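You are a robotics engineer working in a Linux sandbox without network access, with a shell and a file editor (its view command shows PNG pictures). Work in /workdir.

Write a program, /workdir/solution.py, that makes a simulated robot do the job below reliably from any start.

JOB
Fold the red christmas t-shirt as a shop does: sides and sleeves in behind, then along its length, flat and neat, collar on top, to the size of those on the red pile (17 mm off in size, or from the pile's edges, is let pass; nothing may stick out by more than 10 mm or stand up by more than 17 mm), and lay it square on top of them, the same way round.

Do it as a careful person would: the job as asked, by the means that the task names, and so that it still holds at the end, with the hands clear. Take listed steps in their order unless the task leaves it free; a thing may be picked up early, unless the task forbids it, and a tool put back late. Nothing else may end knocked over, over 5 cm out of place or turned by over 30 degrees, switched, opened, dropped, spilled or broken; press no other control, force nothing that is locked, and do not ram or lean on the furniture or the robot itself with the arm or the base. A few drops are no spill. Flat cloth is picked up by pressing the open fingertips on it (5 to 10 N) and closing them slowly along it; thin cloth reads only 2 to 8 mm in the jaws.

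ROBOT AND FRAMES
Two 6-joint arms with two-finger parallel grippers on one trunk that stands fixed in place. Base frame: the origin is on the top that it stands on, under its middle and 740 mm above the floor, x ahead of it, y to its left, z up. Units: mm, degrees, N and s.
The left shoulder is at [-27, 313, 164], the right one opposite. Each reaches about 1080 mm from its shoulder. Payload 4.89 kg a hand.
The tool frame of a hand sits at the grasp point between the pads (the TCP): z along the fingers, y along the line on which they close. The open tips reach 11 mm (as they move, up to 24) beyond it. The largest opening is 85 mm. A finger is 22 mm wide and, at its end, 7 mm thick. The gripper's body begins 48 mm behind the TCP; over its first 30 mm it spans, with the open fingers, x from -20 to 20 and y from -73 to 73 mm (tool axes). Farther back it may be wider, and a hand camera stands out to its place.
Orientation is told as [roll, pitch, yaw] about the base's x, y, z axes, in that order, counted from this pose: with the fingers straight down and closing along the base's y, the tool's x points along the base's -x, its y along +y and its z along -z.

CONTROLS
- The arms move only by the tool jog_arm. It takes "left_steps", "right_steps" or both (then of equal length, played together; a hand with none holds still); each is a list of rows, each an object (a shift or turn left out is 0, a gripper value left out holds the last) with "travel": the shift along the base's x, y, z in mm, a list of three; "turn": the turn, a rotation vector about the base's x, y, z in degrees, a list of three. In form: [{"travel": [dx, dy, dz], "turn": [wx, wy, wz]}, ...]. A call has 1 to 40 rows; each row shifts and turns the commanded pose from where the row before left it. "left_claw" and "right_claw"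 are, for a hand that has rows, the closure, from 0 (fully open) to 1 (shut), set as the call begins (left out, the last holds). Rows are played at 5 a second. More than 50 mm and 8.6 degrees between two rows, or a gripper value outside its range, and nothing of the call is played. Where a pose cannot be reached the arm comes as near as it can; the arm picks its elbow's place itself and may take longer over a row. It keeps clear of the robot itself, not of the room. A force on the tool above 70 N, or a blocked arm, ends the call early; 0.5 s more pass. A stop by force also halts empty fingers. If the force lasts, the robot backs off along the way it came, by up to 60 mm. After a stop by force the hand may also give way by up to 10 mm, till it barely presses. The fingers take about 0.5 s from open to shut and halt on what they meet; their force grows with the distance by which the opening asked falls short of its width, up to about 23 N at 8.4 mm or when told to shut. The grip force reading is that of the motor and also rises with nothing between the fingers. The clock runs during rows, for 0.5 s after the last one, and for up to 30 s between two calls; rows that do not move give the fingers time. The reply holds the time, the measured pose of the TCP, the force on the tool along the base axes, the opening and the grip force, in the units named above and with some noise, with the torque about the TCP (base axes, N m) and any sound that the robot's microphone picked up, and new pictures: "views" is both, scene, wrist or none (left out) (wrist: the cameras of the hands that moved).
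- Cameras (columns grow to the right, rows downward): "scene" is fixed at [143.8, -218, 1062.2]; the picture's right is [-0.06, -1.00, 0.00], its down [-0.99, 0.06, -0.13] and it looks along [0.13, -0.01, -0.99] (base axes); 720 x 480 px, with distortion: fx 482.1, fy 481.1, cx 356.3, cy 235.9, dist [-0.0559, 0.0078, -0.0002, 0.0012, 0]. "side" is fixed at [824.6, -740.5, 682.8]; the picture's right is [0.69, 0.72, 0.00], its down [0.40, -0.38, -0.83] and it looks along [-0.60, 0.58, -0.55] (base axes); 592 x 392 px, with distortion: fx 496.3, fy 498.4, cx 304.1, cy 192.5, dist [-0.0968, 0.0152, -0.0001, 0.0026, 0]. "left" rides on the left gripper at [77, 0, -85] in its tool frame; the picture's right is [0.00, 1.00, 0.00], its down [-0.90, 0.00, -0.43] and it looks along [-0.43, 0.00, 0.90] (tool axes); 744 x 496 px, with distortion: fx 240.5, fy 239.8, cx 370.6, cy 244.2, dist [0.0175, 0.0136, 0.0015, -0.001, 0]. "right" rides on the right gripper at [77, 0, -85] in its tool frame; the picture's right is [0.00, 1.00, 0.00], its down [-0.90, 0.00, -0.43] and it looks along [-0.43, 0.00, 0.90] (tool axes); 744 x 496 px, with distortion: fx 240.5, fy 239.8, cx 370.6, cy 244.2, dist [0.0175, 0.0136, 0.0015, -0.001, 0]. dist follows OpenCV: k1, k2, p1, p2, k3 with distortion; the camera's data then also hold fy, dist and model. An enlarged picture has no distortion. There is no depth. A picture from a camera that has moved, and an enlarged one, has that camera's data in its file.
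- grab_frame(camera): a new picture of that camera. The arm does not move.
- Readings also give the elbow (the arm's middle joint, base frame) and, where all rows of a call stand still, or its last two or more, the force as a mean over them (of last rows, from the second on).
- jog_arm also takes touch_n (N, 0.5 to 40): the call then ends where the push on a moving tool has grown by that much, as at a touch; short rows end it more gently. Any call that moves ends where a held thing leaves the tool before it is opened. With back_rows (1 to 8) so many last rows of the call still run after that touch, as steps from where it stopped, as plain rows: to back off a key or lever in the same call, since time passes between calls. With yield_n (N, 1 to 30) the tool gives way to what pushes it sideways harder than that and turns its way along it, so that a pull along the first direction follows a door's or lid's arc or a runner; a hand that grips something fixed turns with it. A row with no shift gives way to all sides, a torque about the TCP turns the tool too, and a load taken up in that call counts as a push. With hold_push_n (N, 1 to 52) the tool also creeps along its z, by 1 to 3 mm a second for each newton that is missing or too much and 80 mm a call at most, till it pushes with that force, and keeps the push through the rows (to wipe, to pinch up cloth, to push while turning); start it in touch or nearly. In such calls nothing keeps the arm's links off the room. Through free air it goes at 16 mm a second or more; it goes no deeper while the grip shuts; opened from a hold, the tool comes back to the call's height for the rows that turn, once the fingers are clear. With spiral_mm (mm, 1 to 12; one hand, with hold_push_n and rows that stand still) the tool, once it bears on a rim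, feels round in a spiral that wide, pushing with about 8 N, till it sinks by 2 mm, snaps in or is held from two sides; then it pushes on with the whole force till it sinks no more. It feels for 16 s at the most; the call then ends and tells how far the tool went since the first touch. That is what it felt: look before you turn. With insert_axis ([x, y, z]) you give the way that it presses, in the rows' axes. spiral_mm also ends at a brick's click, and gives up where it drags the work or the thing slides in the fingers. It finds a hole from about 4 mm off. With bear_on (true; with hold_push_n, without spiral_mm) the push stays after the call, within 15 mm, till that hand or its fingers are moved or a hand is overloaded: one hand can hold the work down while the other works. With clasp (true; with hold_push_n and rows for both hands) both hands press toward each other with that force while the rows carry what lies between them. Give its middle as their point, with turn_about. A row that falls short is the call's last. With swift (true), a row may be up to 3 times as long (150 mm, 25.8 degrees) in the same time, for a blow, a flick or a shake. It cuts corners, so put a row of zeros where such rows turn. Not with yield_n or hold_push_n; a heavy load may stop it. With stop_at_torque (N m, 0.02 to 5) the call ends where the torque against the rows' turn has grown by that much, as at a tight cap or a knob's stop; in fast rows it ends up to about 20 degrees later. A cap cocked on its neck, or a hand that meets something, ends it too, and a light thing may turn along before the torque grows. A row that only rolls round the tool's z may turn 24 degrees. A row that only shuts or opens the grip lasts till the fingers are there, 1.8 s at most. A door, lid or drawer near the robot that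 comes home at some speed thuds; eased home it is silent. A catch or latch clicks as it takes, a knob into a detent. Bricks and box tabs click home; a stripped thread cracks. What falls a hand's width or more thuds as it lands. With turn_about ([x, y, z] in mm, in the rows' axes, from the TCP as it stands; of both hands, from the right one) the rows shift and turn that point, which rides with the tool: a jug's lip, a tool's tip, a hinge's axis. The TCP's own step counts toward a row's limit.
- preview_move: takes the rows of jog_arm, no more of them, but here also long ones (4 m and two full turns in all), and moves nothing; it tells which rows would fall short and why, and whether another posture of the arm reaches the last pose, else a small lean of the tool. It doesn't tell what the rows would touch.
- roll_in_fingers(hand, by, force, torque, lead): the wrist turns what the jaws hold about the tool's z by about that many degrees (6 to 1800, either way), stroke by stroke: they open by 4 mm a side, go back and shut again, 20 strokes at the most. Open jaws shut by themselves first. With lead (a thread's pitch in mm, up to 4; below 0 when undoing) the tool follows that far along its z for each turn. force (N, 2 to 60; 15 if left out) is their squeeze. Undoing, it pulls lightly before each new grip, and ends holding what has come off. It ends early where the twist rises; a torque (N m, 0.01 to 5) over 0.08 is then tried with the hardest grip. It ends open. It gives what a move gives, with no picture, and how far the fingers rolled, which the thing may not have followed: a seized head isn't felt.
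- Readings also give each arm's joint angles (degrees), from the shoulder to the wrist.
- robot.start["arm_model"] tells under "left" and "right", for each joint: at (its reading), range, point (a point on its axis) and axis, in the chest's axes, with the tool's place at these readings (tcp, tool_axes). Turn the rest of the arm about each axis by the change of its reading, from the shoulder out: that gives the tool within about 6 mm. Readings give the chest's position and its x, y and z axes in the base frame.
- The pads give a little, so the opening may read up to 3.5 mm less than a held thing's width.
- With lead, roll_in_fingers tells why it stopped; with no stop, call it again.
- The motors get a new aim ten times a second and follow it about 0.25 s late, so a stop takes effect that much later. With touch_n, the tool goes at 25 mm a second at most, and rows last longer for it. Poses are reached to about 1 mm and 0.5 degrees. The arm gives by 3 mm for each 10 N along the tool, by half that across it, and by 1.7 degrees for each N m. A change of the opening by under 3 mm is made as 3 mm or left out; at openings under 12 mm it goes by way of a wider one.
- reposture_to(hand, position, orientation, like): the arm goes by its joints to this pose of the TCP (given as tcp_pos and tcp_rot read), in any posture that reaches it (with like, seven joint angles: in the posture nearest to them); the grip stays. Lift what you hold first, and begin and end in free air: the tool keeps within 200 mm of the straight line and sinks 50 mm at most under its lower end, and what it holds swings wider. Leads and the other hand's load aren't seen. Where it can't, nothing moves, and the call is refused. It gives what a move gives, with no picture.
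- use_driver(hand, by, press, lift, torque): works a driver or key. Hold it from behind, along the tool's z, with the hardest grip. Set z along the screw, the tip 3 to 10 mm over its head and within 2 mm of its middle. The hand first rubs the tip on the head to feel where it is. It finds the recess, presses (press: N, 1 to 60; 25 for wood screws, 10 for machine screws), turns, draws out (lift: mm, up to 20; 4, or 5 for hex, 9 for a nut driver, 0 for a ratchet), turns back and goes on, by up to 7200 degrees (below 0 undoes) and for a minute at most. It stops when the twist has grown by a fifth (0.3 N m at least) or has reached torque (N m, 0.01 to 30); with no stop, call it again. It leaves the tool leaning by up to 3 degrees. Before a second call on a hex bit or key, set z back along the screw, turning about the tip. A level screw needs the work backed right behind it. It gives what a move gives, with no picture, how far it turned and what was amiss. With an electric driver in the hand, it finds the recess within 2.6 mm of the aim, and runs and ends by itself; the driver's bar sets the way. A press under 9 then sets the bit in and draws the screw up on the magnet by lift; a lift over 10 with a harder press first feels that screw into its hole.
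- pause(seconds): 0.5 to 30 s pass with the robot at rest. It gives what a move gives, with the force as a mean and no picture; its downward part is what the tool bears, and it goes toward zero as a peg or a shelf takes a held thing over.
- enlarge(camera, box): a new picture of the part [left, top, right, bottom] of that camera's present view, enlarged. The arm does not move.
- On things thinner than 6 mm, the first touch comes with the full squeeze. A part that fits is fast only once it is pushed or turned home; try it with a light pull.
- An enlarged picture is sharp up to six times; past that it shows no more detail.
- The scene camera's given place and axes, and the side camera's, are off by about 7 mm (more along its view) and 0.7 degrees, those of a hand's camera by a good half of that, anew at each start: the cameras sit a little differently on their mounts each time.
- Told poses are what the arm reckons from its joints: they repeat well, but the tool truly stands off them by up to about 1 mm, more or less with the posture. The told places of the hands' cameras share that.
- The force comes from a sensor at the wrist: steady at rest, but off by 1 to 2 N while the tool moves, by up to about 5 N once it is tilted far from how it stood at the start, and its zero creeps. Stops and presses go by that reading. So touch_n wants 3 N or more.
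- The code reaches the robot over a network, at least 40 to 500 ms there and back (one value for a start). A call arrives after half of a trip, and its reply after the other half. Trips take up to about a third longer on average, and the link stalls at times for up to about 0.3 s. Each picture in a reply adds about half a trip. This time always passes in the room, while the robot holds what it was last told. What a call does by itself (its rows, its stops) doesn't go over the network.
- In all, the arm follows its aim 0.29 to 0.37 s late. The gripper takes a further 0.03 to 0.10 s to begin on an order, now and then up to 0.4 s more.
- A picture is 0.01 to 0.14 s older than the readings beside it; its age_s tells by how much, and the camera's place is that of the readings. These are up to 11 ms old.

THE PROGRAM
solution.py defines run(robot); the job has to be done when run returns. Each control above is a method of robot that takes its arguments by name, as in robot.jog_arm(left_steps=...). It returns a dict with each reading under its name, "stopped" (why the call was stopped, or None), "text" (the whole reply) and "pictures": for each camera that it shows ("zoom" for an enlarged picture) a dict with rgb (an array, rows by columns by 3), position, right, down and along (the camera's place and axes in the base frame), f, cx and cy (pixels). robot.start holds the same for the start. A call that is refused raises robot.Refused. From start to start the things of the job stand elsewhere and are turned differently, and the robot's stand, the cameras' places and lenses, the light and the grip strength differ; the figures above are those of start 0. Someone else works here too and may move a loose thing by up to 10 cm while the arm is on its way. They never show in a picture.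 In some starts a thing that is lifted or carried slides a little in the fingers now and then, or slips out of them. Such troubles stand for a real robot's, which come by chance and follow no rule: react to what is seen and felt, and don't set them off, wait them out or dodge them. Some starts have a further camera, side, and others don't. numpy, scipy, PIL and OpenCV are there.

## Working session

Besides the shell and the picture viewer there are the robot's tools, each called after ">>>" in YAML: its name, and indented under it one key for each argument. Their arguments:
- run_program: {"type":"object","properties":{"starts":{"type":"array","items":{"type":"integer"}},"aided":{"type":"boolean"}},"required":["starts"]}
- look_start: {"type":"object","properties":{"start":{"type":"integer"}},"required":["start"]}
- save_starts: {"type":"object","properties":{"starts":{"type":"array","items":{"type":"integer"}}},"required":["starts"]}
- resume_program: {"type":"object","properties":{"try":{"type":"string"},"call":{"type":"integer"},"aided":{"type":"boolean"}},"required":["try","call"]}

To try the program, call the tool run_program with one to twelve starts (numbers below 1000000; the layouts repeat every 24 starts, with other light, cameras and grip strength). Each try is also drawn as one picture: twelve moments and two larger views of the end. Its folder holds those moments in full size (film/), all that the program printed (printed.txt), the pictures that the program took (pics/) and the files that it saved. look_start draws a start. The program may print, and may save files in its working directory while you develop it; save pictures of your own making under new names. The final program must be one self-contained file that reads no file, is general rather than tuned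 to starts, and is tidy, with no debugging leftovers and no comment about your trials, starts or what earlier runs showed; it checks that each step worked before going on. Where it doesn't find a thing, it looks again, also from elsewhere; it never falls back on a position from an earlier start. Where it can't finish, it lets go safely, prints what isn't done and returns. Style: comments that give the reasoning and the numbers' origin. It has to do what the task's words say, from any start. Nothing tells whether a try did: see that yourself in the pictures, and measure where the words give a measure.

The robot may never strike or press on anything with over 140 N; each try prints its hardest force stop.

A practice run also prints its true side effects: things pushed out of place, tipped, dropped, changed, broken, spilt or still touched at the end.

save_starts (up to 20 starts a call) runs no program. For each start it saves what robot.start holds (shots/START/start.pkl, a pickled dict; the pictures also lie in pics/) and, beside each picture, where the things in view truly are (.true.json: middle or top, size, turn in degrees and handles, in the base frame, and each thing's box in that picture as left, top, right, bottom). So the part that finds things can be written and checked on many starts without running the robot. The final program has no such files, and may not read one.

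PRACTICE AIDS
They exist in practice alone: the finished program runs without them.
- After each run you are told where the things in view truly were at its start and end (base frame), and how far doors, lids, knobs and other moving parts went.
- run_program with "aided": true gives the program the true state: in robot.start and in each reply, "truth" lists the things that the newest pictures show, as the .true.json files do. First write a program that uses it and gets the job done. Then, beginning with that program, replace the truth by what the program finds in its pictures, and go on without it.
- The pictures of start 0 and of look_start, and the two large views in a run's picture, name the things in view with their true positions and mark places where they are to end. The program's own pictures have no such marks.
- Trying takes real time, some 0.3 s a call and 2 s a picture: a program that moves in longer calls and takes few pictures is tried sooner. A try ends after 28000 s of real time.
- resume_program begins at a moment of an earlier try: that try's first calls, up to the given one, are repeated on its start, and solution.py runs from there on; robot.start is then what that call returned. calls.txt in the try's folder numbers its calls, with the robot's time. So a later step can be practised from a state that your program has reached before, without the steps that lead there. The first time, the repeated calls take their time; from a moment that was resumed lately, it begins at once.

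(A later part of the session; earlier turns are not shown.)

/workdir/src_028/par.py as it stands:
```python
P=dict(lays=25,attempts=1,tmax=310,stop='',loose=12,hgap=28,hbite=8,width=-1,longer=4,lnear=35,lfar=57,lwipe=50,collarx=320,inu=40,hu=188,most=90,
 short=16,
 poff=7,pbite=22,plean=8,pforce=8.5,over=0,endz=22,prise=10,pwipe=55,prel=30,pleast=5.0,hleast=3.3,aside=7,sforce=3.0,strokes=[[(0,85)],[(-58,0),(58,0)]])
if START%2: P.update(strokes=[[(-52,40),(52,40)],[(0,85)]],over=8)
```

```bash
cd /workdir && cat src/par.py src/dev.py src/z_dev.py src/h_job.py src/g_stack.py
```

```text
P=dict(lays=25,attempts=2,tmax=310,stop='',loose=12,hgap=28,hbite=8,width=-1,longer=16,lnear=41,lfar=57,lwipe=50,collarx=320,inu=40,hu=188,most=90,
 short=16,
 pleast=5.0,hleast=3.3,aside=1.0,endw=120,treew=-52,drags=5,gain=1.2,turn=0.4)
import os, time, traceback, pickle
START=int(os.getcwd().split('start')[-1]) if 'start' in os.getcwd() else 0
LAY=START%24; VAR=START//24
def log(*a):
    f1=lambda x:np.round(np.asarray(x,float),2 if np.abs(x).max()<2 else 0 if np.size(x)>3 and np.abs(x).max()>50 else 1).tolist() if isinstance(x,(np.ndarray,float,np.floating)) and np.size(x) else [f'{q.name}:{q.lineno}' for q in x] if isinstance(x,list) and x and hasattr(x[0],'lineno') else tuple(f1(y) for y in x) if isinstance(x,tuple) else x
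    with open('log.txt','a') as f: print(*[str(f1(x)).replace('.0,',',').replace('.0]',']') for x in a],file=f)
def trace_reply(s):
    l=s.reply; I=lambda v:str([int(round(x)) for x in v]).replace(' ','')
    names=[f.name for f in traceback.extract_stack()[-7:-1] if f.name not in ('play','move','jog','run','job','shift')]
    log('  ','/'.join(names[-2:]),l['time_s'],*[f"| {I(s.poses[k])} F{I(l[h+'_wrist_force'])} {l[h+'_finger_gap']}/{l[h+'_grip_force']:.0f}" for k,h in enumerate(HANDS)])
    ex=[x for x in l['text'].split('\n') if not x.startswith(('left_','right_','chest','time_s','left joints','right joints','stops so','picture')) and 'as much as was asked' not in x]
    if ex and ex!=['']: log('    !',str(ex)[:260])
    global TRUTH
    for t in l.get('truth') or []:
        if 'own_corners' in t and 'christmas' in t['name']: TRUTH=t; log('    T',t.get('own_corners'),t.get('neck'),t.get('lies_open'),t.get('top_z'))
TRUTH={}; COUNT=[0]
def snap(name,view,z,c,half,lines=(),dots=()):
    s=half/200; g=np.stack(np.meshgrid(c[0]+half-s*np.arange(400),c[1]+half-s*np.arange(400),indexing='ij'),-1)
    im=cv2.remap(view.picture['rgb'],*(np.float32(v) for v in view.pixels(g,z)),cv2.INTER_CUBIC)[:,:,::-1].copy()
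    px=lambda p:np.round((np.array(c)+half-p)/s)[...,::-1].astype(np.int32)
    for l in lines: cv2.polylines(im,[px(l)],True,(255,255,0))
    for p,col in dots: cv2.circle(im,tuple(map(int,px(p))),0,col,-1)
    for k,p in enumerate(TRUTH.get('own_corners',[]) if name=='shirt' else []): cv2.circle(im,tuple(map(int,px(np.array(p[:2])))),4,(0,255,255) if k<2 else (255,255,0),-1)
    cv2.putText(im,f"top {TRUTH.get('top_z')}",(300,392),0,.5,(0,255,255),1)
    COUNT[0]+=1; cv2.imwrite(f's{COUNT[0]:02d}_{name}.png',im); log('snap',COUNT[0],name,'top',TRUTH.get('top_z'))
def snap_sight(s):
    o=s.outline; half=max(170,np.ptp(o,axis=0).max()/2+45)
    dots=[(p,(0,255,0) if e<9 else (255,0,0)) for p,e in zip(s.frame(*PATTERN.T),s.off)] if s.frame else []
    snap(s.name,s.view,s.z,(o.min(0)+o.max(0))/2,half,dots=dots+[(p,(0,255,255)) for p in o[~s.seen]])
def side_zoom(A,name,c,half):
    p=SIDE or A.robot.start['pictures'].get('side')
    if p is None: return
    X=np.array([*c,20])[:3]-p['position']; z=X@p['along']
    u=p['cx']+p['f']*(X@p['right'])/z; v=p['cy']+p['f']*(X@p['down'])/z; d=half*p['f']/z; H,W=392,592
    try:
        q=A.robot.enlarge(camera='side',box=[int(max(0,u-d)),int(max(0,v-d*.8)),int(min(W,u+d)),int(min(H,v+d*.8))])
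        COUNT[0]+=1; cv2.imwrite(f's{COUNT[0]:02d}_z{name}.png',q['pictures']['zoom']['rgb'][:,:,::-1])
    except Exception as e: log('zoom',str(e)[:100])
SIDE=None
class Done(Exception): pass
def save_table(t):
    d={k:v for k,v in t.__dict__.items() if k!='arms'}; d['pile']=(t.pile.corners(),t.pile.axis)
    p=t.arms.robot.start['pictures'].get('side'); d['sidecam']=d.get('sidecam') or (p and {k:v for k,v in p.items() if k!='rgb'})
    pickle.dump(d,open('table.pkl','wb'))
def hand_zoom(A,name):
    side_zoom(A,name,(*A.poses[np.argmax(np.abs(A.poses[:,1])),:2],20),90)
def wrists(A,name,views):
    COUNT[0]+=1; pickle.dump(([v.picture for v in views],A.poses.copy()),open(f'w{COUNT[0]:02d}_{name}.pkl','wb'))
def save_final(table,view):
    COUNT[0]+=1; pickle.dump((view.picture,view.place,view.axes,table.pile.corners(),table.pile.axis,table.top,table.tree),open(f'w{COUNT[0]:02d}_final.pkl','wb'))
def log_truth(table):
    T=table.arms.robot.grab_frame(camera="scene").get("truth") or []
    s=[t for t in T if 'christmas' in t['name']]; p=sorted([t for t in T if 'folded' in t['name']],key=lambda t:-t['centre'][2])
    if s and p:
        f=Frame(p[0]['centre'][:2],heading(p[0]['yaw']+90.)); c=f.local(np.array(s[0]['corners'],float)[:,:2])
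        log("TRUTH corners",c,"thick",s[0]['top_z']-42,"neck",f.local(np.array(s[0]['neck'][:2],float)),"pile err",f.local(table.pile.origin),float(wrap(angle(table.pile.axis)-angle(f.axis))))
_run=run
def run(robot):
    t0=time.time(); c0=time.process_time()
    try: _run(robot)
    except Done: pass
    except Exception as e: log('EXC',traceback.format_exc()[-900:]); print('EXC',str(e)[:150])
    log('real',time.time()-t0,time.process_time()-c0)
# ---------------------------------------------------------------------------
# The job
# ---------------------------------------------------------------------------

def attempt(table, spreader, place, chest):
    """Spread, fold and stack the shirt once. Gives how it then lies on the pile."""
    folder = Folder(table, spreader.spread(place, chest))
    stacker = Stacker(table, *persist(folder.fold_length, folder.fold_sides()))
    table.measure_pile()
    persist(stacker.lay)
    seen = square_up(table)
    side_zoom(table.arms, "final", (*table.pile.origin, 50), 150)  # DEV
    return seen


def run(robot):
    arms = Arms(robot)
    table = Table(arms)
    save_table(table)  # DEV
    spreader = Spreader(table)
    place, chest = table.place(260, 110), None
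    for _ in range(P["attempts"]):
        try:
            seen = attempt(table, spreader, place, chest)
            log("RESULT", seen.good())  # DEV
            if seen.good():
                return
            print("The shirt does not lie square on the pile; folding it anew.")
            chest = table.pile(0, 50) if seen.tree is None else table.pile(*seen.tree + (0, 105))
            if P["attempts"] == 2: P["stop"], P["tmax"] = "taken", 9999  # DEV
        except Trouble as why:
            print("Trouble:", why)
            log("TROUBLE", why, traceback.extract_tb(why.__traceback__)[1:][-4:])  # DEV
            if P["attempts"] == 2: return  # DEV
            place, chest = table.resting_place(), None
            arms.set_down(place)
# ---------------------------------------------------------------------------
# Stacking
# ---------------------------------------------------------------------------

TOUCHING = (0, 0, 0, 8, 10, 40)


class Stacker:
    """Lays the folded packet on the pile. It lies face down, its hem's half on
    top; `model` is the outline of the strip that it was folded from."""

    def __init__(self, table, frame, model):
        self.table, self.arms, self.frame, self.model = table, table.arms, frame, model
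        self.sight = self.size = self.sides = None

    def measure(self):
        """Find the packet's frame, its size, and the sides of its collar's half."""
        table, model = self.table, self.model
        self.sight = sight = table.shirt(self.frame(0, 115), 250, 14.0, "packet")
        box = Box(sight.outline, self.frame.axis)
        self.frame, self.size = Frame(box(0, -box.size[1] / 2), box.axis), box.size
        over = box.size - table.pile.size
        # The hem's half may lie a little askew and hide the sides of the other.
        top = model[:, 1].max()
        found, share = sight.find(model, model[:, 1] > top - 45, Frame(self.frame(0, box.size[1] - top), box.axis))
        u = self.frame.local(found(*model[np.abs(model[:, 1] - top + 55) < 12].T))[:, 0]
        self.sides = np.array([-edge(sight, self.frame, -1, [box.size[1] - 55])[0], edge(sight, self.frame, 1, [box.size[1] - 55])[0]])
        log("packet", box.size, self.sides, share, np.array([u.min(), u.max()]), *(edge(sight, self.frame, s, np.arange(10, 200, 32)) for s in (-1, 1)))  # DEV
        snap("packet", sight.view, 14.0, box.origin, 160, [], [(p, (0, 255, 0)) for p in found(*model[model[:, 1] > top - 75].T)])  # DEV
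        side_zoom(self.arms, "packet", self.frame(0, 115), 150)  # DEV
        if not (-16 - P["loose"] < over[0] < 26 + P["loose"] and abs(over[1]) < 20 + P["loose"]):
            raise Trouble("the packet is not of the pile's size")
        if share > 0.5:
            self.sides = np.array([max(self.sides[0], u.min()), min(self.sides[1], u.max())])

    def lay(self, deeper):
        """Turn the packet over on to the pile, from where both its corners are in easy reach."""
        table, far = self.table, np.sign(self.frame.right[0])
        self.measure()
        beyond = self.frame(self.sides - (-20, 20), self.size[1])[:, 0].max() - min(table.reach + 4, table.wall - 110)
        if beyond > 0:
            goal = Frame(self.frame(-far * (beyond + 10), 0), self.frame.axis)
            self.frame = slide(self.arms, self.frame, goal, -40 * far, np.array([45.0, 175.0]))
            self.measure()
        self.carry(deeper)

    def way(self, inset, deeper):
        """The hands' way from the packet to the pile, and their opening."""
        table, pile, frame = self.table, self.table.pile, self.frame
        columns = self.sides + (inset, -inset)
        fold, shoulder = ends(frame.local(self.sight.outline), columns)
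        # The hem ends where the strip's length runs out; the fold's bend takes 22 mm of it.
        hem = fold + np.ptp(ends(self.model, columns), axis=0) - (shoulder - fold) - 22
        # One finger stands on the table 7 mm off the shoulder, the other 22 mm inside the hem.
        gap = np.clip((shoulder - hem).max() + 7 + 22, 58, 66) + deeper
        held = shoulder + 7 - gap
        log("   holds", fold, shoulder, hem, float(gap))  # DEV
        turn, yaw = wrap(angle(-pile.axis) - angle(frame.axis)), closing(frame.axis)
        top, back = table.top + 7, -pile.size[1] / 2
        way = [both(frame(columns, held + gap / 2), 0, yaw, 8 * frame.axis, PINCHING)]
        way += [both(frame(columns, w), z, yaw, give=give) for w, z, give in (
            (held - 30, 75, HOLDING), (held - 75, 150, ALOFT), (held - 120, top + 200, ALOFT))]
        way += [both(spanning((frame(0, 60) + pile(0, back - 25)) / 2, angle(frame.right) + turn / 2, np.ptp(columns)),
                     top + 200, yaw + turn / 2, give=ALOFT)]
        # The packet hangs about 150 mm deep. Its fold is let down behind the pile's
        # edge, and the hands draw it taut over that edge. Where the collar goes towards
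        # the robot, the wrists lean back and swing the packet forwards, so they start farther back.
        early = 35 * max(-pile.axis[0], 0)
        way += [both(pile(-1.03 * columns, held - held.mean() + back + w), top + z, yaw + turn, give=give)
                for w, z, give in ((-18 - early, 195, ALOFT), (-14 - early, 138, TOUCHING), (26 - early / 2, 120, TOUCHING),
                                   (76, 80, ALOFT), (P["endw"], 22, HOLDING))]
        return way, gap

    def plan(self, deeper):
        """A way that the robot's own check passes. Beside an arm's base there
        is little room, and the hands may have to hold nearer together."""
        arms = self.arms
        for inset, margin in ((19, 14), (19, 26), (30, 14), (30, 26), (30, 40)):
            way, gap = self.way(inset, deeper)
            choices = [c for behind in (False, True) for c in arms.choices(way, gap, None, True, margin, behind)]
            for choice in sorted(choices, key=lambda c: c.cost)[:3]:
                with contextlib.suppress(Trouble):
                    if arms.in_reach([*arms.approach(choice), *choice.way[1:, :, :6]]):
                        log("carry", inset, margin, int(choice.cost), *[f.local(f.origin + choice.way[k, :, 4:6]).round().astype(int).tolist() for k, f in ((0, Frame((0, 0), -self.frame.axis)), (6, self.table.pile), (7, self.table.pile), (8, self.table.pile), (9, self.table.pile))])  # DEV
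                        return choice
        raise Trouble("there is no free way to the pile")

    def pick_up(self, choice):
        """Take the packet by its corners at the collar, through both its halves, so that it hangs closed."""
        arms, axis, way = self.arms, self.frame.axis, choice.way[:, :, :6].copy()
        arms.press(choice, 0, 8.5)
        # A torque about the fingertips tells that the outer one has not yet come down on the table.
        for _ in range(2):
            target, high = arms.poses.copy(), [arms.reading(h, "wrist_torque")[:2] @ self.frame.right < -0.05 for h in (0, 1)]
            log("   torque", [np.round(arms.reading(h, "wrist_torque")[:2] @ self.frame.right, 2) for h in (0, 1)])  # DEV
            if not any(high):
                break
            target[high, 4:] += 3 * axis
            arms.play([target])
        arms.sweep(choice.hands, choice.gap, -axis)
        way[0], first = arms.poses, [arms.reading(h, "finger_gap").item() for h in (0, 1)]
        if arms.holds(P["pleast"]):
            arms.play(way[1:2], step=25, rest=2)
        log("behind", first, [arms.reading(h, "finger_gap").item() for h in (0, 1)], int(choice.gap))  # DEV
        # Both halves together read over 5 mm; one alone reads less.
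        if not arms.holds(P["pleast"]):
            arms.play([way[0] + (0, 0, 16, 0, 0, 0)], step=25)
            arms.release(60 * axis)
            raise Missed("the fingers caught only one half of the packet")

    def carry(self, deeper):
        """Lay the packet face up on the pile, fold first."""
        arms, pile, choice = self.arms, self.table.pile, self.plan(deeper)
        way = choice.way.copy()
        way[-1, :, 2] += [lowest(pose, 0) for pose in way[-1]]
        self.pick_up(choice)
        arms.play(way[2:5, :, :6], step=35)
        arms.check_hold(P["hleast"])
        # Wrists that lean across the packet swing its fold aside, by about 1.3 mm a degree.
        pinches = heading(way[7, :, 3])
        aside = P["aside"] * np.mean((pinches @ pile.right) * (pinches * way[7, :, 4:6]).sum(1))
        log("aside", float(aside))  # DEV
        mended = way[5:].copy()
        mended[..., :2] += np.outer((1, 1, 1, 0.5, 0), aside * pile.right)[:, None]
        poses = way[5:, :, :6]
        with contextlib.suppress(Trouble):
            poses = arms.plan(dict(enumerate(zip(*mended))))[0]
        arms.play(poses[:1], step=35, rest=2)
        arms.check_hold(P["hleast"])
        arms.play(poses[1:], step=25, rest=1)
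        side_zoom(arms, "held", (*pile.origin, 50), 150)  # DEV
        # The held edges stand between the jaws; a stroke just above the packet lays them down.
        arms.release(55 * pile.axis, 30, rise=10)


class Inspection:
    """How the shirt lies on the pile, as seen from straight above."""

    def __init__(self, table):
        pile, z = table.pile, table.top + 14
        view = table.look(pile.origin + (10, 0), 300)
        loops = outlines(view.red(z), 3000)
        if not loops:
            raise Trouble("the pile is not to be seen")
        self.outline = max(loops, key=lambda loop: depth_in(loop, pile.origin))
        local = pile.local(self.outline)
        self.excess = np.r_[-local.min(0), local.max(0)] - np.tile(pile.size / 2, 2)
        # Behind a packet that lies too far forward, the pile's own tree may show too.
        trees = [pile.local(tree) for tree in view.trees(table.top + 22) if pile.distance(tree) < 30]
        self.tree = max(trees, key=lambda tree: tree[1], default=None)
        self.off = None if self.tree is None else self.tree - (0, P["treew"])
        log("inspect", self.excess, np.array(trees), self.off)  # DEV
        snap("final", view, z, pile.origin, 160, [pile.corners(4)])  # DEV
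        log_truth(table)  # DEV
        save_final(table, view)  # DEV

    def good(self):
        return self.off is not None and length(self.off) < 12 and self.excess.max() < 14


def square_up(table):
    """Turning the packet over has left its upper half short and the collar
    curled. Open fingertips draw that half into place; gives the last Inspection."""
    arms, pile = table.arms, table.pile
    for count in itertools.count():
        seen = Inspection(table)
        if seen.off is None or count == P["drags"]:
            return seen
        u, w = seen.off
        # Cloth follows only a pull, so it is taken at the end towards which it has to go.
        if w < -20 or (w < -5 and abs(u) < 6):
            start, shift, turn = (0, seen.tree[1] + 105), (0, -w), 0
        elif abs(u) > 6 or w > 10:
            start, shift, turn = seen.tree - (0, 15), (-P["gain"] * u, -w * (w > 0)), -P["turn"] * u
        else:
            return seen
        log("drag", np.array(start, float), np.array(shift, float))  # DEV
        way = [[at(pile(*place), table.top, closing(pile.right) + yaw, give=(0, 0, 0, 10, 20, 3))]
               for place, yaw in ((start, 0), (np.add(start, shift), turn))]
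        with contextlib.suppress(Trouble):
            drag(arms, arms.choose(way, OPEN), 20, 3.0)
```

```bash
cd /workdir && cat src/d_see.py src/e_table.py
```

```text
# ---------------------------------------------------------------------------
# Seeing. Pictures are redrawn as maps of a level plane, in base coordinates.
# ---------------------------------------------------------------------------

CELL = 1.5                      # mm; about a hand camera's pixel from 360 mm
MAP = np.stack(np.meshgrid(np.arange(-150, 720, CELL), np.arange(-680, 680, CELL), indexing="ij"), -1)
SPACING = 4.0                   # mm between the points of an outline


class Frame:
    """A place and a direction on the table: w counts along it, u to its right."""

    def __init__(self, origin, axis):
        self.origin, self.axis = np.array(origin, float), unit(axis)
        self.right = -across(self.axis)

    def __call__(self, u, w):
        return self.origin + np.multiply.outer(u, self.right) + np.multiply.outer(w, self.axis)

    def local(self, points):
        return (points - self.origin) @ np.stack([self.right, self.axis], -1)


class Box(Frame):
    """The smallest rectangle round some points, its axis nearest to `hint`."""

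    def __init__(self, points, hint):
        turn = cv2.minAreaRect(points.astype(np.float32))[2]
        axes = heading(turn + 90.0 * np.arange(4))
        super().__init__((0, 0), axes[np.argmax(axes @ hint)])
        inside = self.local(points)
        self.origin = self(*(inside.min(0) + inside.max(0)) / 2)
        self.size = np.ptp(inside, axis=0)

    def corners(self, margin=0.0):
        return self(*(np.array([[-1, -1], [1, -1], [1, 1], [-1, 1]]) * (self.size / 2 + margin)).T)

    def distance(self, points):
        """How far points lie outside the rectangle (below 0 inside)."""
        out = np.abs(self.local(points)) - self.size / 2
        return length(np.maximum(out, 0)) + np.minimum(out.max(-1), 0)


def cells(points):
    """Points as OpenCV wants them on a map."""
    return np.round((points - MAP[0, 0]) / CELL)[..., ::-1].astype(np.int32)


def filled(polygon):
    return cv2.fillPoly(np.zeros(MAP.shape[:2], np.uint8), [cells(polygon)], 1) > 0


def resampled(loop):
    """A closed line as evenly spaced points, anticlockwise."""
    if (across(loop) * np.roll(loop, -1, 0)).sum() < 0:
        loop = loop[::-1]
    loop = np.r_[loop, loop[:1]]
    arc = np.r_[0, np.cumsum(length(np.diff(loop, axis=0)))]
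    steps = np.arange(0, arc[-1] - SPACING / 2, SPACING)
    return np.stack([np.interp(steps, arc, loop[:, k]) for k in (0, 1)], -1)


def outward(loop, reach=2):
    return -across(unit(np.roll(loop, -reach, 0) - np.roll(loop, reach, 0)))


def outlines(mask, least_area):
    """The outlines of a mask's patches, largest first."""
    found = cv2.findContours(mask.astype(np.uint8), cv2.RETR_EXTERNAL, cv2.CHAIN_APPROX_NONE)[0]
    loops = []
    for contour in sorted(found, key=cv2.contourArea, reverse=True):
        if cv2.contourArea(contour) * CELL ** 2 >= least_area:
            loop = MAP[contour[:, 0, 1], contour[:, 0, 0]]
            loop = resampled(ndimage.gaussian_filter1d(loop, 1.0, axis=0, mode="wrap"))
            loops.append(loop + outward(loop) * CELL / 2)   # the contour runs through the last cells inside
    return loops


def redness(rgb):
    """About 0.7 on the cloth and near 0 on the table, in light and shade alike."""
    return (rgb[..., 0] - rgb[..., 1:].max(-1)) / (rgb[..., 0] + 8)


RED = 0.3                       # the redness of an even mix of cloth and table


class View:
    """A picture with its camera; `mount` corrects the camera's told place
    (mm) and axes (degrees), and `balls` are the robot's links at the time."""

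    def __init__(self, picture, mount=np.zeros(6), balls=STAND_BALLS, radii=STAND_RADIUS):
        self.picture, self.balls, self.radii = picture, balls, radii
        axes = np.stack([picture[k] for k in ("right", "down", "along")], -1)
        self.place = picture["position"] + axes @ mount[:3]
        self.axes = axes @ Rotation.from_rotvec(mount[3:], degrees=True).as_matrix()
        self.maps = {}

    def pixels(self, points, z):
        p = self.picture
        ray = (points - self.place[:2]) @ self.axes[:2] + (z - self.place[2]) * self.axes[2]
        x, y = (ray[..., k] / np.maximum(ray[..., 2], 1) for k in (0, 1))
        k1, k2, p1, p2, k3 = p.get("dist", np.zeros(5))
        r2 = np.minimum(x * x + y * y, 5)
        scale = 1 + r2 * (k1 + r2 * (k2 + r2 * k3))
        return (p["f"] * (x * scale + 2 * p1 * x * y + p2 * (r2 + 2 * x * x)) + p["cx"],
                p.get("fy", p["f"]) * (y * scale + p1 * (r2 + 2 * y * y) + 2 * p2 * x * y) + p["cy"])

    def map(self, z):
        """The colours of the plane at height z; black outside the picture."""
        if z not in self.maps:
            columns, rows = (np.float32(v) for v in self.pixels(MAP, z))
            rgb = cv2.remap(np.float32(self.picture["rgb"]), columns, rows, cv2.INTER_LINEAR)
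            self.maps[z] = cv2.GaussianBlur(rgb, (0, 0), 0.8)
        return self.maps[z]

    def red(self, z):
        return ndimage.binary_opening(redness(self.map(z)) > RED)

    def shows(self, points, z):
        """Whether points are in the picture and not behind the robot."""
        columns, rows = self.pixels(points, z)
        height, width = self.picture["rgb"].shape[:2]
        rays = np.c_[points, np.full(len(points), z)] - self.place
        balls = self.balls - self.place
        depth = unit(rays) @ balls.T
        hidden = ((depth > self.radii + 40) & (depth < length(rays)[:, None])
                  & (length(balls) ** 2 - depth ** 2 < self.radii ** 2)).any(1)
        return ~hidden & (columns > 5) & (columns < width - 5) & (rows > 5) & (rows < height - 5)

    def onto(self, points, z, new_z):
        """Where points of the map at height z lie if they truly are at new_z."""
        return self.place[:2] + (points - self.place[:2]) * (new_z - self.place[2]) / (z - self.place[2])

    def trees(self, z):
        """The middles of the printed trees: green patches on a white disc."""
        rgb = self.map(z)
        green = (rgb[..., 1] - rgb[..., 0]) / (rgb[..., 1] + 8) > 0.13
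        green &= rgb[..., 1] > rgb[..., 2]
        labels, count = ndimage.label(ndimage.binary_closing(ndimage.binary_opening(green), iterations=5))
        areas = np.bincount(labels.ravel()) * CELL ** 2
        return [MAP[labels == k].mean(0) for k in range(1, count + 1) if 500 < areas[k] < 5000]


# ---------------------------------------------------------------------------
# The shirt and the pile
# ---------------------------------------------------------------------------

# Half of the shirt as it lies flat, measured in pictures: u from its middle
# line, w from its hem.
HEM_CORNER, ARMPIT, CUFF_CORNER = np.array([160.0, 0]), np.array([162.0, 257]), np.array([200.0, 250])
SLEEVE_TIP, SHOULDER, NECK = np.array([243.0, 338]), np.array([130.0, 400]), np.array([47.0, 437])
HALF = np.array([HEM_CORNER, ARMPIT, CUFF_CORNER, SLEEVE_TIP, SHOULDER, NECK, (25, 429), (0, 427)])
PATTERN = resampled(np.r_[HALF, HALF[-2::-1] * (-1, 1)])
PRINT_RADIUS, PRINT_W = 67.0, 280.0
FOLDED = np.array([182.0, 222.0])   # only to know the pile by; its size is then measured


def find_pile(view, z):
    """Among the printed trees, the one that a red rectangle surrounds best:
    (score from 0 to 1, the tree's place, the rectangle), or None."""
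    u, w = (g.ravel() for g in np.meshgrid(np.arange(-125, 126, 6.0), np.arange(-145, 146, 6.0)))
    tree_w = -55.0                  # the tree lies this far from the pile's middle, away from the collar
    out = np.maximum(np.abs(u) - FOLDED[0] / 2, np.abs(w) - FOLDED[1] / 2)
    disc = np.hypot(u, w - tree_w) - PRINT_RADIUS
    inside, outside = (out < -6) & (disc > 6) & (w < 90), (out > 8) | (disc < -8)
    red, best = view.red(z), None
    for tree in view.trees(z):
        for turn in range(0, 360, 4):
            frame = Frame(tree - tree_w * heading(turn), heading(turn))
            column, row = np.clip(cells(frame(u, w)), 0, np.array(red.shape[::-1]) - 1).T
            score = red[row, column][inside].mean() - red[row, column][outside].mean()
            if best is None or score > best[0]:
                best = score, tree, frame
    if best is None:
        return None
    return best[0], best[1], Box(best[2](*(FOLDED / 2 * [[-1, -1], [1, -1], [1, 1], [-1, 1]]).T), best[2].axis)


def depth_in(loop, points):
    """How far points lie inside an outline (below 0 outside)."""
    distance, nearest = spatial.cKDTree(loop).query(points)
    return distance * np.sign(((loop[nearest] - points) * outward(loop)[nearest]).sum(-1))


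CLOTH_Z = 3.0                   # the height of a flat shirt's outline


class Sight:
    """The shirt in one picture: its outline, and which points of it are true
    edges rather than the end of what shows."""

    def __init__(self, view, red, outline, seen):
        self.view, self.red, self.outline, self.seen = view, red, outline, seen
        self.middle = MAP[filled(outline)].mean(0)
        self.search, self.normals = spatial.cKDTree(outline), outward(outline)
        self.frame = self.off = None

    def compare(self, model, frame):
        """For each point of a model outline: its place, the nearest point of
        this outline, and how far off that is (99 if it is no such edge)."""
        points = frame(*model.T)
        off, nearest = self.search.query(points)
        facing = ((frame(*outward(model).T) - frame.origin) * self.normals[nearest]).sum(1)
        return points, nearest, np.where(self.seen[nearest] & (facing > 0.7), off, 99)

    def settle(self, model, frame, part=1.0):
        """Shift and turn a frame till that part of the model lies on the outline."""
        for tolerance in (20, 14, 10, 7, 7):
            points, nearest, off = self.compare(model, frame)
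            weight, normal = part * np.exp(-(off / tolerance) ** 2 / 2), self.normals[nearest]
            middle = np.average(points, 0, part + np.zeros(len(points)))
            rows = np.c_[normal, (across(points - middle) * normal).sum(1) / 200]
            error = ((self.outline[nearest] - points) * normal).sum(1)
            step = np.linalg.solve((rows.T * weight) @ rows + 0.5 * np.eye(3), (rows.T * weight) @ error)
            frame = Frame(frame.origin + step[:2] + across(frame.origin - middle) * step[2] / 200,
                          frame.axis + across(frame.axis) * step[2] / 200)
        return frame

    def find(self, model, part, frame):
        """Where a part of a model outline lies, near a frame; and the share of it that agrees."""
        frames = [self.settle(model, Frame(frame(0, w), frame.axis), part) for w in (0, -20, 20)]
        return max(((f, (self.compare(model, f)[2][part] < 6).mean()) for f in frames), key=lambda found: found[1])

    def guesses(self):
        """Frames in which 160 mm of the outline look like the pattern round a corner."""
        window, count = np.arange(-20, 21), len(self.outline)
        pieces = (self.outline @ (1, 1j))[(np.arange(count)[:, None] + window) % count]
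        middles = pieces.mean(1)
        pieces = pieces - middles[:, None]
        for corner in [c * (side, 1) for c in (HEM_CORNER, SLEEVE_TIP, NECK) for side in (-1, 1)]:
            piece = (PATTERN @ (1, 1j))[(np.argmin(length(PATTERN - corner)) + window) % len(PATTERN)]
            match = pieces @ np.conj(piece - piece.mean())
            misfit = (np.abs(pieces) ** 2).sum(1) - 2 * np.abs(match)
            dips = np.flatnonzero(misfit == ndimage.minimum_filter1d(misfit, 15, mode="wrap"))
            for k in dips[np.argsort(misfit[dips])][:4]:
                turn = match[k] / abs(match[k])
                origin = middles[k] - turn * piece.mean()
                yield Frame((origin.real, origin.imag), (-turn.imag, turn.real))

    def fit(self, flat_x, guesses):
        """Lay the flat pattern on the outline so that as much of it as possible
        agrees. Only between the two flat_x need the cloth lie flat."""
        self.seen = self.seen & (self.outline[:, 0] > flat_x[0])

        def score(frame):
            points, _, off = self.compare(PATTERN, frame)
            stray = depth_in(PATTERN, frame.local(self.outline)) < -25
            missing = (depth_in(self.outline, points) < -20) & (points[:, 0] > flat_x[0] + 30) & (points[:, 0] < flat_x[1])
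            return np.exp(-(off / 8) ** 2 / 2).sum() - 0.3 * stray.sum() - 0.4 * missing.sum()

        self.frame = max((self.settle(PATTERN, guess) for guess in guesses), key=score)
        self.off = self.compare(PATTERN, self.frame)[2]
        snap_sight(self)  # DEV

    def agreement(self, part):
        """The share of a part of the pattern that the outline follows."""
        return (self.off[part] < 9).sum() / max(len(self.off[part]), 1)

    def print_shows(self, frame):
        """Whether the cloth is not all red where the print would be."""
        inside = ndimage.binary_erosion(filled(self.outline), iterations=5)
        inside &= length(MAP - frame(0, PRINT_W)) < PRINT_RADIUS + 10
        return (inside & ~self.red).sum() * CELL ** 2 > 120

    def hem(self, flat_from):
        """A straight edge from whose ends two sides run off squarely, the
        trunk's width apart, can only be the hem. Gives those ends, or None."""
        line, count = self.outline, len(self.outline)
        sharp = self.sharpness(8)
        corners = np.flatnonzero((sharp == ndimage.maximum_filter1d(sharp, 13, mode="wrap")) & (sharp > 7))
        found = []
        for i, j in itertools.permutations(corners, 2):
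            frame = Frame(line[i], across(line[j] - line[i]))
            bow = np.abs(frame.local(line[np.arange(i, i + (j - i) % count) % count])[:, 1]).max()
            runs = np.array([i - np.arange(8, 26), j + np.arange(8, 26)]) % count
            sides = [frame.local(line[run if self.seen[run].all() else run[:10]]) for run in runs]
            slant = max(abs(angle(side[-1] - side[0]) - 90) for side in sides)
            width = sides[1][:, 0].mean() - sides[0][:, 0].mean()
            # Room is left for a turned corner, and for pleats along the trunk; for
            # deeper ones where the cloth is known not to be bunched up.
            pleats = 58 if min(line[i, 0], line[j, 0]) > flat_from + 80 > 0 else 30
            if bow < 32 and slant < 25 and -pleats < width - 2 * HEM_CORNER[0] < 12:
                found.append((bow + slant, i, j))
        return line[list(min(found)[1:])] if found else None

    def sharpness(self, reach):
        """How far each point stands out from the chord between its neighbours."""
        chord = (np.roll(self.outline, reach, 0) + np.roll(self.outline, -reach, 0)) / 2
        return ((self.outline - chord) * self.normals).sum(1)

    def tip(self, k):
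        """Outline point k as a tip: its place and the way into the cloth."""
        near = self.outline[(k + np.arange(-12, 13)) % len(self.outline)]
        return self.outline[k], unit(near.mean(0) - self.outline[k])

    def farthest(self, direction, near, reach):
        """The outline's tip in a direction, within reach of a place; or None."""
        close = length(self.outline - near) < reach
        if close.any():
            return self.tip(np.argmax(np.where(close, self.outline @ direction, -np.inf)))
        return None

    def corner(self, local):
        """The outline's tip at a corner of the pattern, if that corner lies flat."""
        place, near = self.frame(*local), length(PATTERN - local) < 50
        tip = self.farthest(self.frame(*unit(local - (0, 200))) - self.frame.origin, place, 50)
        if tip is None or not self.seen.any():
            return None
        # A pleat may have shifted the corner; it then still has the pattern's shape.
        off = spatial.cKDTree(self.outline[self.seen]).query(self.frame(*PATTERN[near].T) + tip[0] - place)[0]
        return tip if self.agreement(near) > 0.6 or (off < 8).mean() > 0.85 else None

    def tips(self):
        """The outline's tips, those that stand out most first."""
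        score = length(self.outline - self.middle) + 2 * self.sharpness(10)
        score = np.where(ndimage.minimum_filter1d(self.seen, 5, mode="wrap"), score, 0)
        peaks = np.flatnonzero((score == ndimage.maximum_filter1d(score, 21, mode="wrap")) & (score > 0))
        return [self.tip(k) for k in peaks[np.argsort(-score[peaks])]]


class Table:
    """The table's far end, the pile and the shirt, as the hand cameras show them."""

    def __init__(self, arms):
        self.arms, self.mounts = arms, np.zeros((2, 6))
        self.fence(520.0)           # room for a first look; the far side may be a wall
        views = [self.look(np.array([260.0, 110 * s]), 380, hand, 90 * s) for hand, s in ((0, 1), (1, -1))]
        self.find_end(views)
        self.top = 40.0             # a first guess at the pile's height
        self.search_pile(views)
        self.calibrate()
        self.measure_pile()

    def fence(self, wall):
        # A wall behind the robot is out of the cameras' sight; it can be no
        # nearer than the pole of the scene camera, which leans back to x = -205.
        self.wall = wall
        self.arms.walls = [(np.array([1.0, 0, 0]), wall - 8), (np.array([-1.0, 0, 0]), 205.0)]

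    def look(self, place, z, hand=None, yaw=0.0):
        """A picture of a place, with the fingertips at height z. A lean of 15
        degrees and this lead put the place in the middle of what the fingers
        leave free."""
        arms = self.arms
        if hand is None:
            hand = 1 - arms.holding[0] if arms.holding else int(place[1] < 0)
        tips = np.minimum(place + heading(yaw) * (63 + 0.14 * z), (self.wall - 130, np.inf))
        goals = {hand: at(tips, z, yaw, 15 * heading(yaw), VIEWING)}
        if 1 - hand not in arms.holding:
            goals[1 - hand] = parked(1 - hand, np.clip(arms.poses[1 - hand, 3], -100, 100))
        arms.gaps[hand] = OPEN
        arms.play(arms.way_to({h: [goal] for h, goal in goals.items()}), rest=1)
        arms.read_back()
        return self.view(hand)

    def view(self, hand):
        """A picture from where that hand is now; with no hand, the scene camera's."""
        arms, camera = self.arms, "scene" if hand is None else HANDS[hand]
        picture = arms.robot.grab_frame(camera=camera)["pictures"][camera]
        balls = np.concatenate([arm_shape(h, arms.poses[h], arms.gaps[h])[0] for h in (0, 1)] + [STAND_BALLS])
        # The radii hold a safety margin of about a fifth that hides nothing.
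        return View(picture, np.zeros(6) if hand is None else self.mounts[hand], balls, 0.8 * np.r_[BALL_RADIUS, BALL_RADIUS, STAND_RADIUS])

    def find_end(self, views):
        """The table ends where the colour steps most along x: at the dark foot
        of a wall, or at an edge beyond which the bluish floor shows."""
        part = (MAP[:, 0, 0] > 330)[:, None], np.abs(MAP[0, :, 1]) < 330
        part = np.ix_(np.flatnonzero(part[0]), np.flatnonzero(part[1])[::6])
        places, steps = MAP[part], []
        for view in views:
            rgb = view.map(0)[part]
            bare = view.shows(places.reshape(-1, 2), 0).reshape(places.shape[:2])
            bare = ndimage.binary_erosion(bare & (redness(rgb) < RED) & (rgb.min(-1) > 40), np.ones((9, 1)))
            step = ndimage.gaussian_filter1d(np.log(rgb + 5), 2, axis=0, order=1)
            steps.append(np.ma.masked_array(step, np.dstack([~bare] * 3)))
        steps = np.ma.concatenate(steps, 1)
        profile = np.ma.median(steps, axis=1).filled(0) * (steps.count(1) > 10)
        k = np.argmax(length(profile))
        red, _, blue = profile[max(k - 10, 0):k + 10].sum(0)
        self.end = places[k, 0, 0]
        # Blue gains about 18 % on red over an edge, and nothing on a wall.
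        self.fence(2000.0 if blue - red > 0.08 else self.end - 8)
        # Up to here a hand can pinch: on the table, and with room for its knuckles.
        self.reach = min(self.end - 20, self.wall - 70)
        log("end", self.end, float(blue - red))  # DEV

    def search_pile(self, views):
        """Find the pile in these pictures, or else in pictures from elsewhere."""
        places = [np.array([x, y]) for x in (180.0, 380.0) for y in (250.0, -250.0)]
        while True:
            found = [f for f in (find_pile(view, self.top) for view in views) if f and f[0] > 0.55]
            if found:
                _, self.tree, self.pile = max(found, key=lambda f: f[0])
                return
            if not places:
                raise Trouble("the pile is not to be seen")
            views = [self.look(places.pop(0), 380)]

    def calibrate(self):
        """Both cameras look at the pile's tree from several sides. That gives
        the errors of their mounts, and the pile's height."""
        # Near the robot, the tree is hidden from some sides by an arm's shoulder.
        sights, inwards = [], -np.sign(self.tree[1])
        stations = ((90, 320, 0, 80), (0, 220, -60, 180), (0, 220, -60, -20), (-90, 320, 0, 80),
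                    (0, 300, -120, 80), (45, 260, -40, 120), (-45, 260, -40, 120), (0, 380, -100, 0))
        for hand in (0, 1):
            count = len(sights)
            for yaw, z, ahead, aside in stations:
                place = np.array([max(self.tree[0], 220) + ahead, self.tree[1] + inwards * aside])
                with contextlib.suppress(Trouble):
                    view = self.look(place, z, hand, yaw * (1, -1)[hand])
                    sights += [(hand, view.picture, np.array(view.pixels(tree, self.top)))
                               for tree in view.trees(self.top) if length(tree - self.tree) < 30
                               and view.shows(tree + 32 * heading(np.arange(0.0, 360, 45)), self.top).all()]
                if len(sights) >= count + 4:
                    break

        def misfit(x):
            # The mounts err by about 4 mm and 0.4 degrees; a tree is found to 0.5 px.
            mounts = x[3:].reshape(2, 6)
            errors = [(View(picture, mounts[hand]).pixels(x[:2], x[2]) - pixel) / 0.5 for hand, picture, pixel in sights]
            return np.concatenate(errors + [(x[:3] - start[:3]) / (30, 30, 10), (mounts / [3, 3, 3, 0.3, 0.3, 0.3]).ravel()])

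        start = np.r_[self.tree, self.top, np.zeros(12)]
        best = optimize.least_squares(misfit, start, loss="soft_l1", f_scale=2).x
        self.tree, self.top, self.mounts = best[:2], best[2], best[3:].reshape(2, 6)
        log("calib", len(sights), best, misfit(best)[:2 * len(sights)] / 2)  # DEV

    def measure_pile(self):
        """The pile's top, from straight above, where its sides don't show."""
        for _ in range(3):
            view = self.look(self.pile.origin + (10, 0), 300)
            found = find_pile(view, self.top)
            if not found or found[0] < 0.55:
                self.search_pile([])
                continue
            moved = length(found[2].origin - self.pile.origin)
            _, self.tree, self.pile = found
            patch = outlines(view.red(self.top) & filled(self.pile.corners(14)), 0)[0]
            if moved < 40 and view.shows(patch, self.top).mean() > 0.9:
                self.pile = Box(patch, self.pile.axis)
                break
        # The shirt is folded on the other side of the table, beyond `border`.
        self.side = -np.sign(self.pile.origin[1])
        self.border = (self.side * self.pile.corners()[:, 1]).max()
        log("pile", self.pile.origin, float(angle(self.pile.axis)) - 90, self.pile.size, self.top, self.tree, self.pile.local(self.tree))  # DEV
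        snap("pile", view, self.top, self.pile.origin, 160, [self.pile.corners()])  # DEV

    def place(self, x, out):
        """The place at x, `out` mm to the working side."""
        return np.array([x, self.side * out], float)

    def can_pinch(self, places):
        """Whether open fingers (22 mm either way) stay on the table and off the pile."""
        return np.all((self.pile.distance(places) > 32) & (places[..., 0] < self.end - 14))

    def resting_place(self):
        """Where the shirt is put down after trouble."""
        return self.place(min(320, self.end - 130), self.border + 230)

    def sight(self, view, z=CLOTH_Z, near=None):
        """The largest red patch beside the pile, or the one at a place; or None."""
        corners = self.pile.corners(8)
        corners = np.r_[view.onto(corners, self.top, z), view.onto(self.pile.corners(14), 0, z)]
        pile = filled(cv2.convexHull(np.float32(corners))[:, 0])
        red = view.red(z)
        loops = outlines(red & ~pile, 3000)
        if not loops:
            return None
        outline = loops[0] if near is None else max(loops, key=lambda loop: depth_in(loop, near))
        beside = outline + 7 * outward(outline)
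        column, row = np.clip(cells(beside), 0, np.array(red.shape[::-1]) - 1).T
        seen = view.shows(beside, z) & ~pile[row, column] & (outline[:, 0] < self.end - 3)
        return Sight(view, red, outline, seen)

    def shirt(self, place, z=380, edge_z=CLOTH_Z, name="shirt"):
        """Look at the shirt; again if it is elsewhere or partly out of sight."""
        elsewhere = [self.place(x, out) for x, out in ((280, 250), (280, -50), (280, -330), (80, 200))]
        for _ in range(6):
            sight = self.sight(self.look(place, z), edge_z)
            if sight is None:
                if not elsewhere:
                    break
                place, z = elsewhere.pop(0), 380
            elif sight.seen.all() or length(sight.middle - place) < 70:
                sight.name, sight.z = name, edge_z  # DEV
                return sight
            else:
                place = sight.middle
        raise Unseen("the shirt is not to be seen")
```

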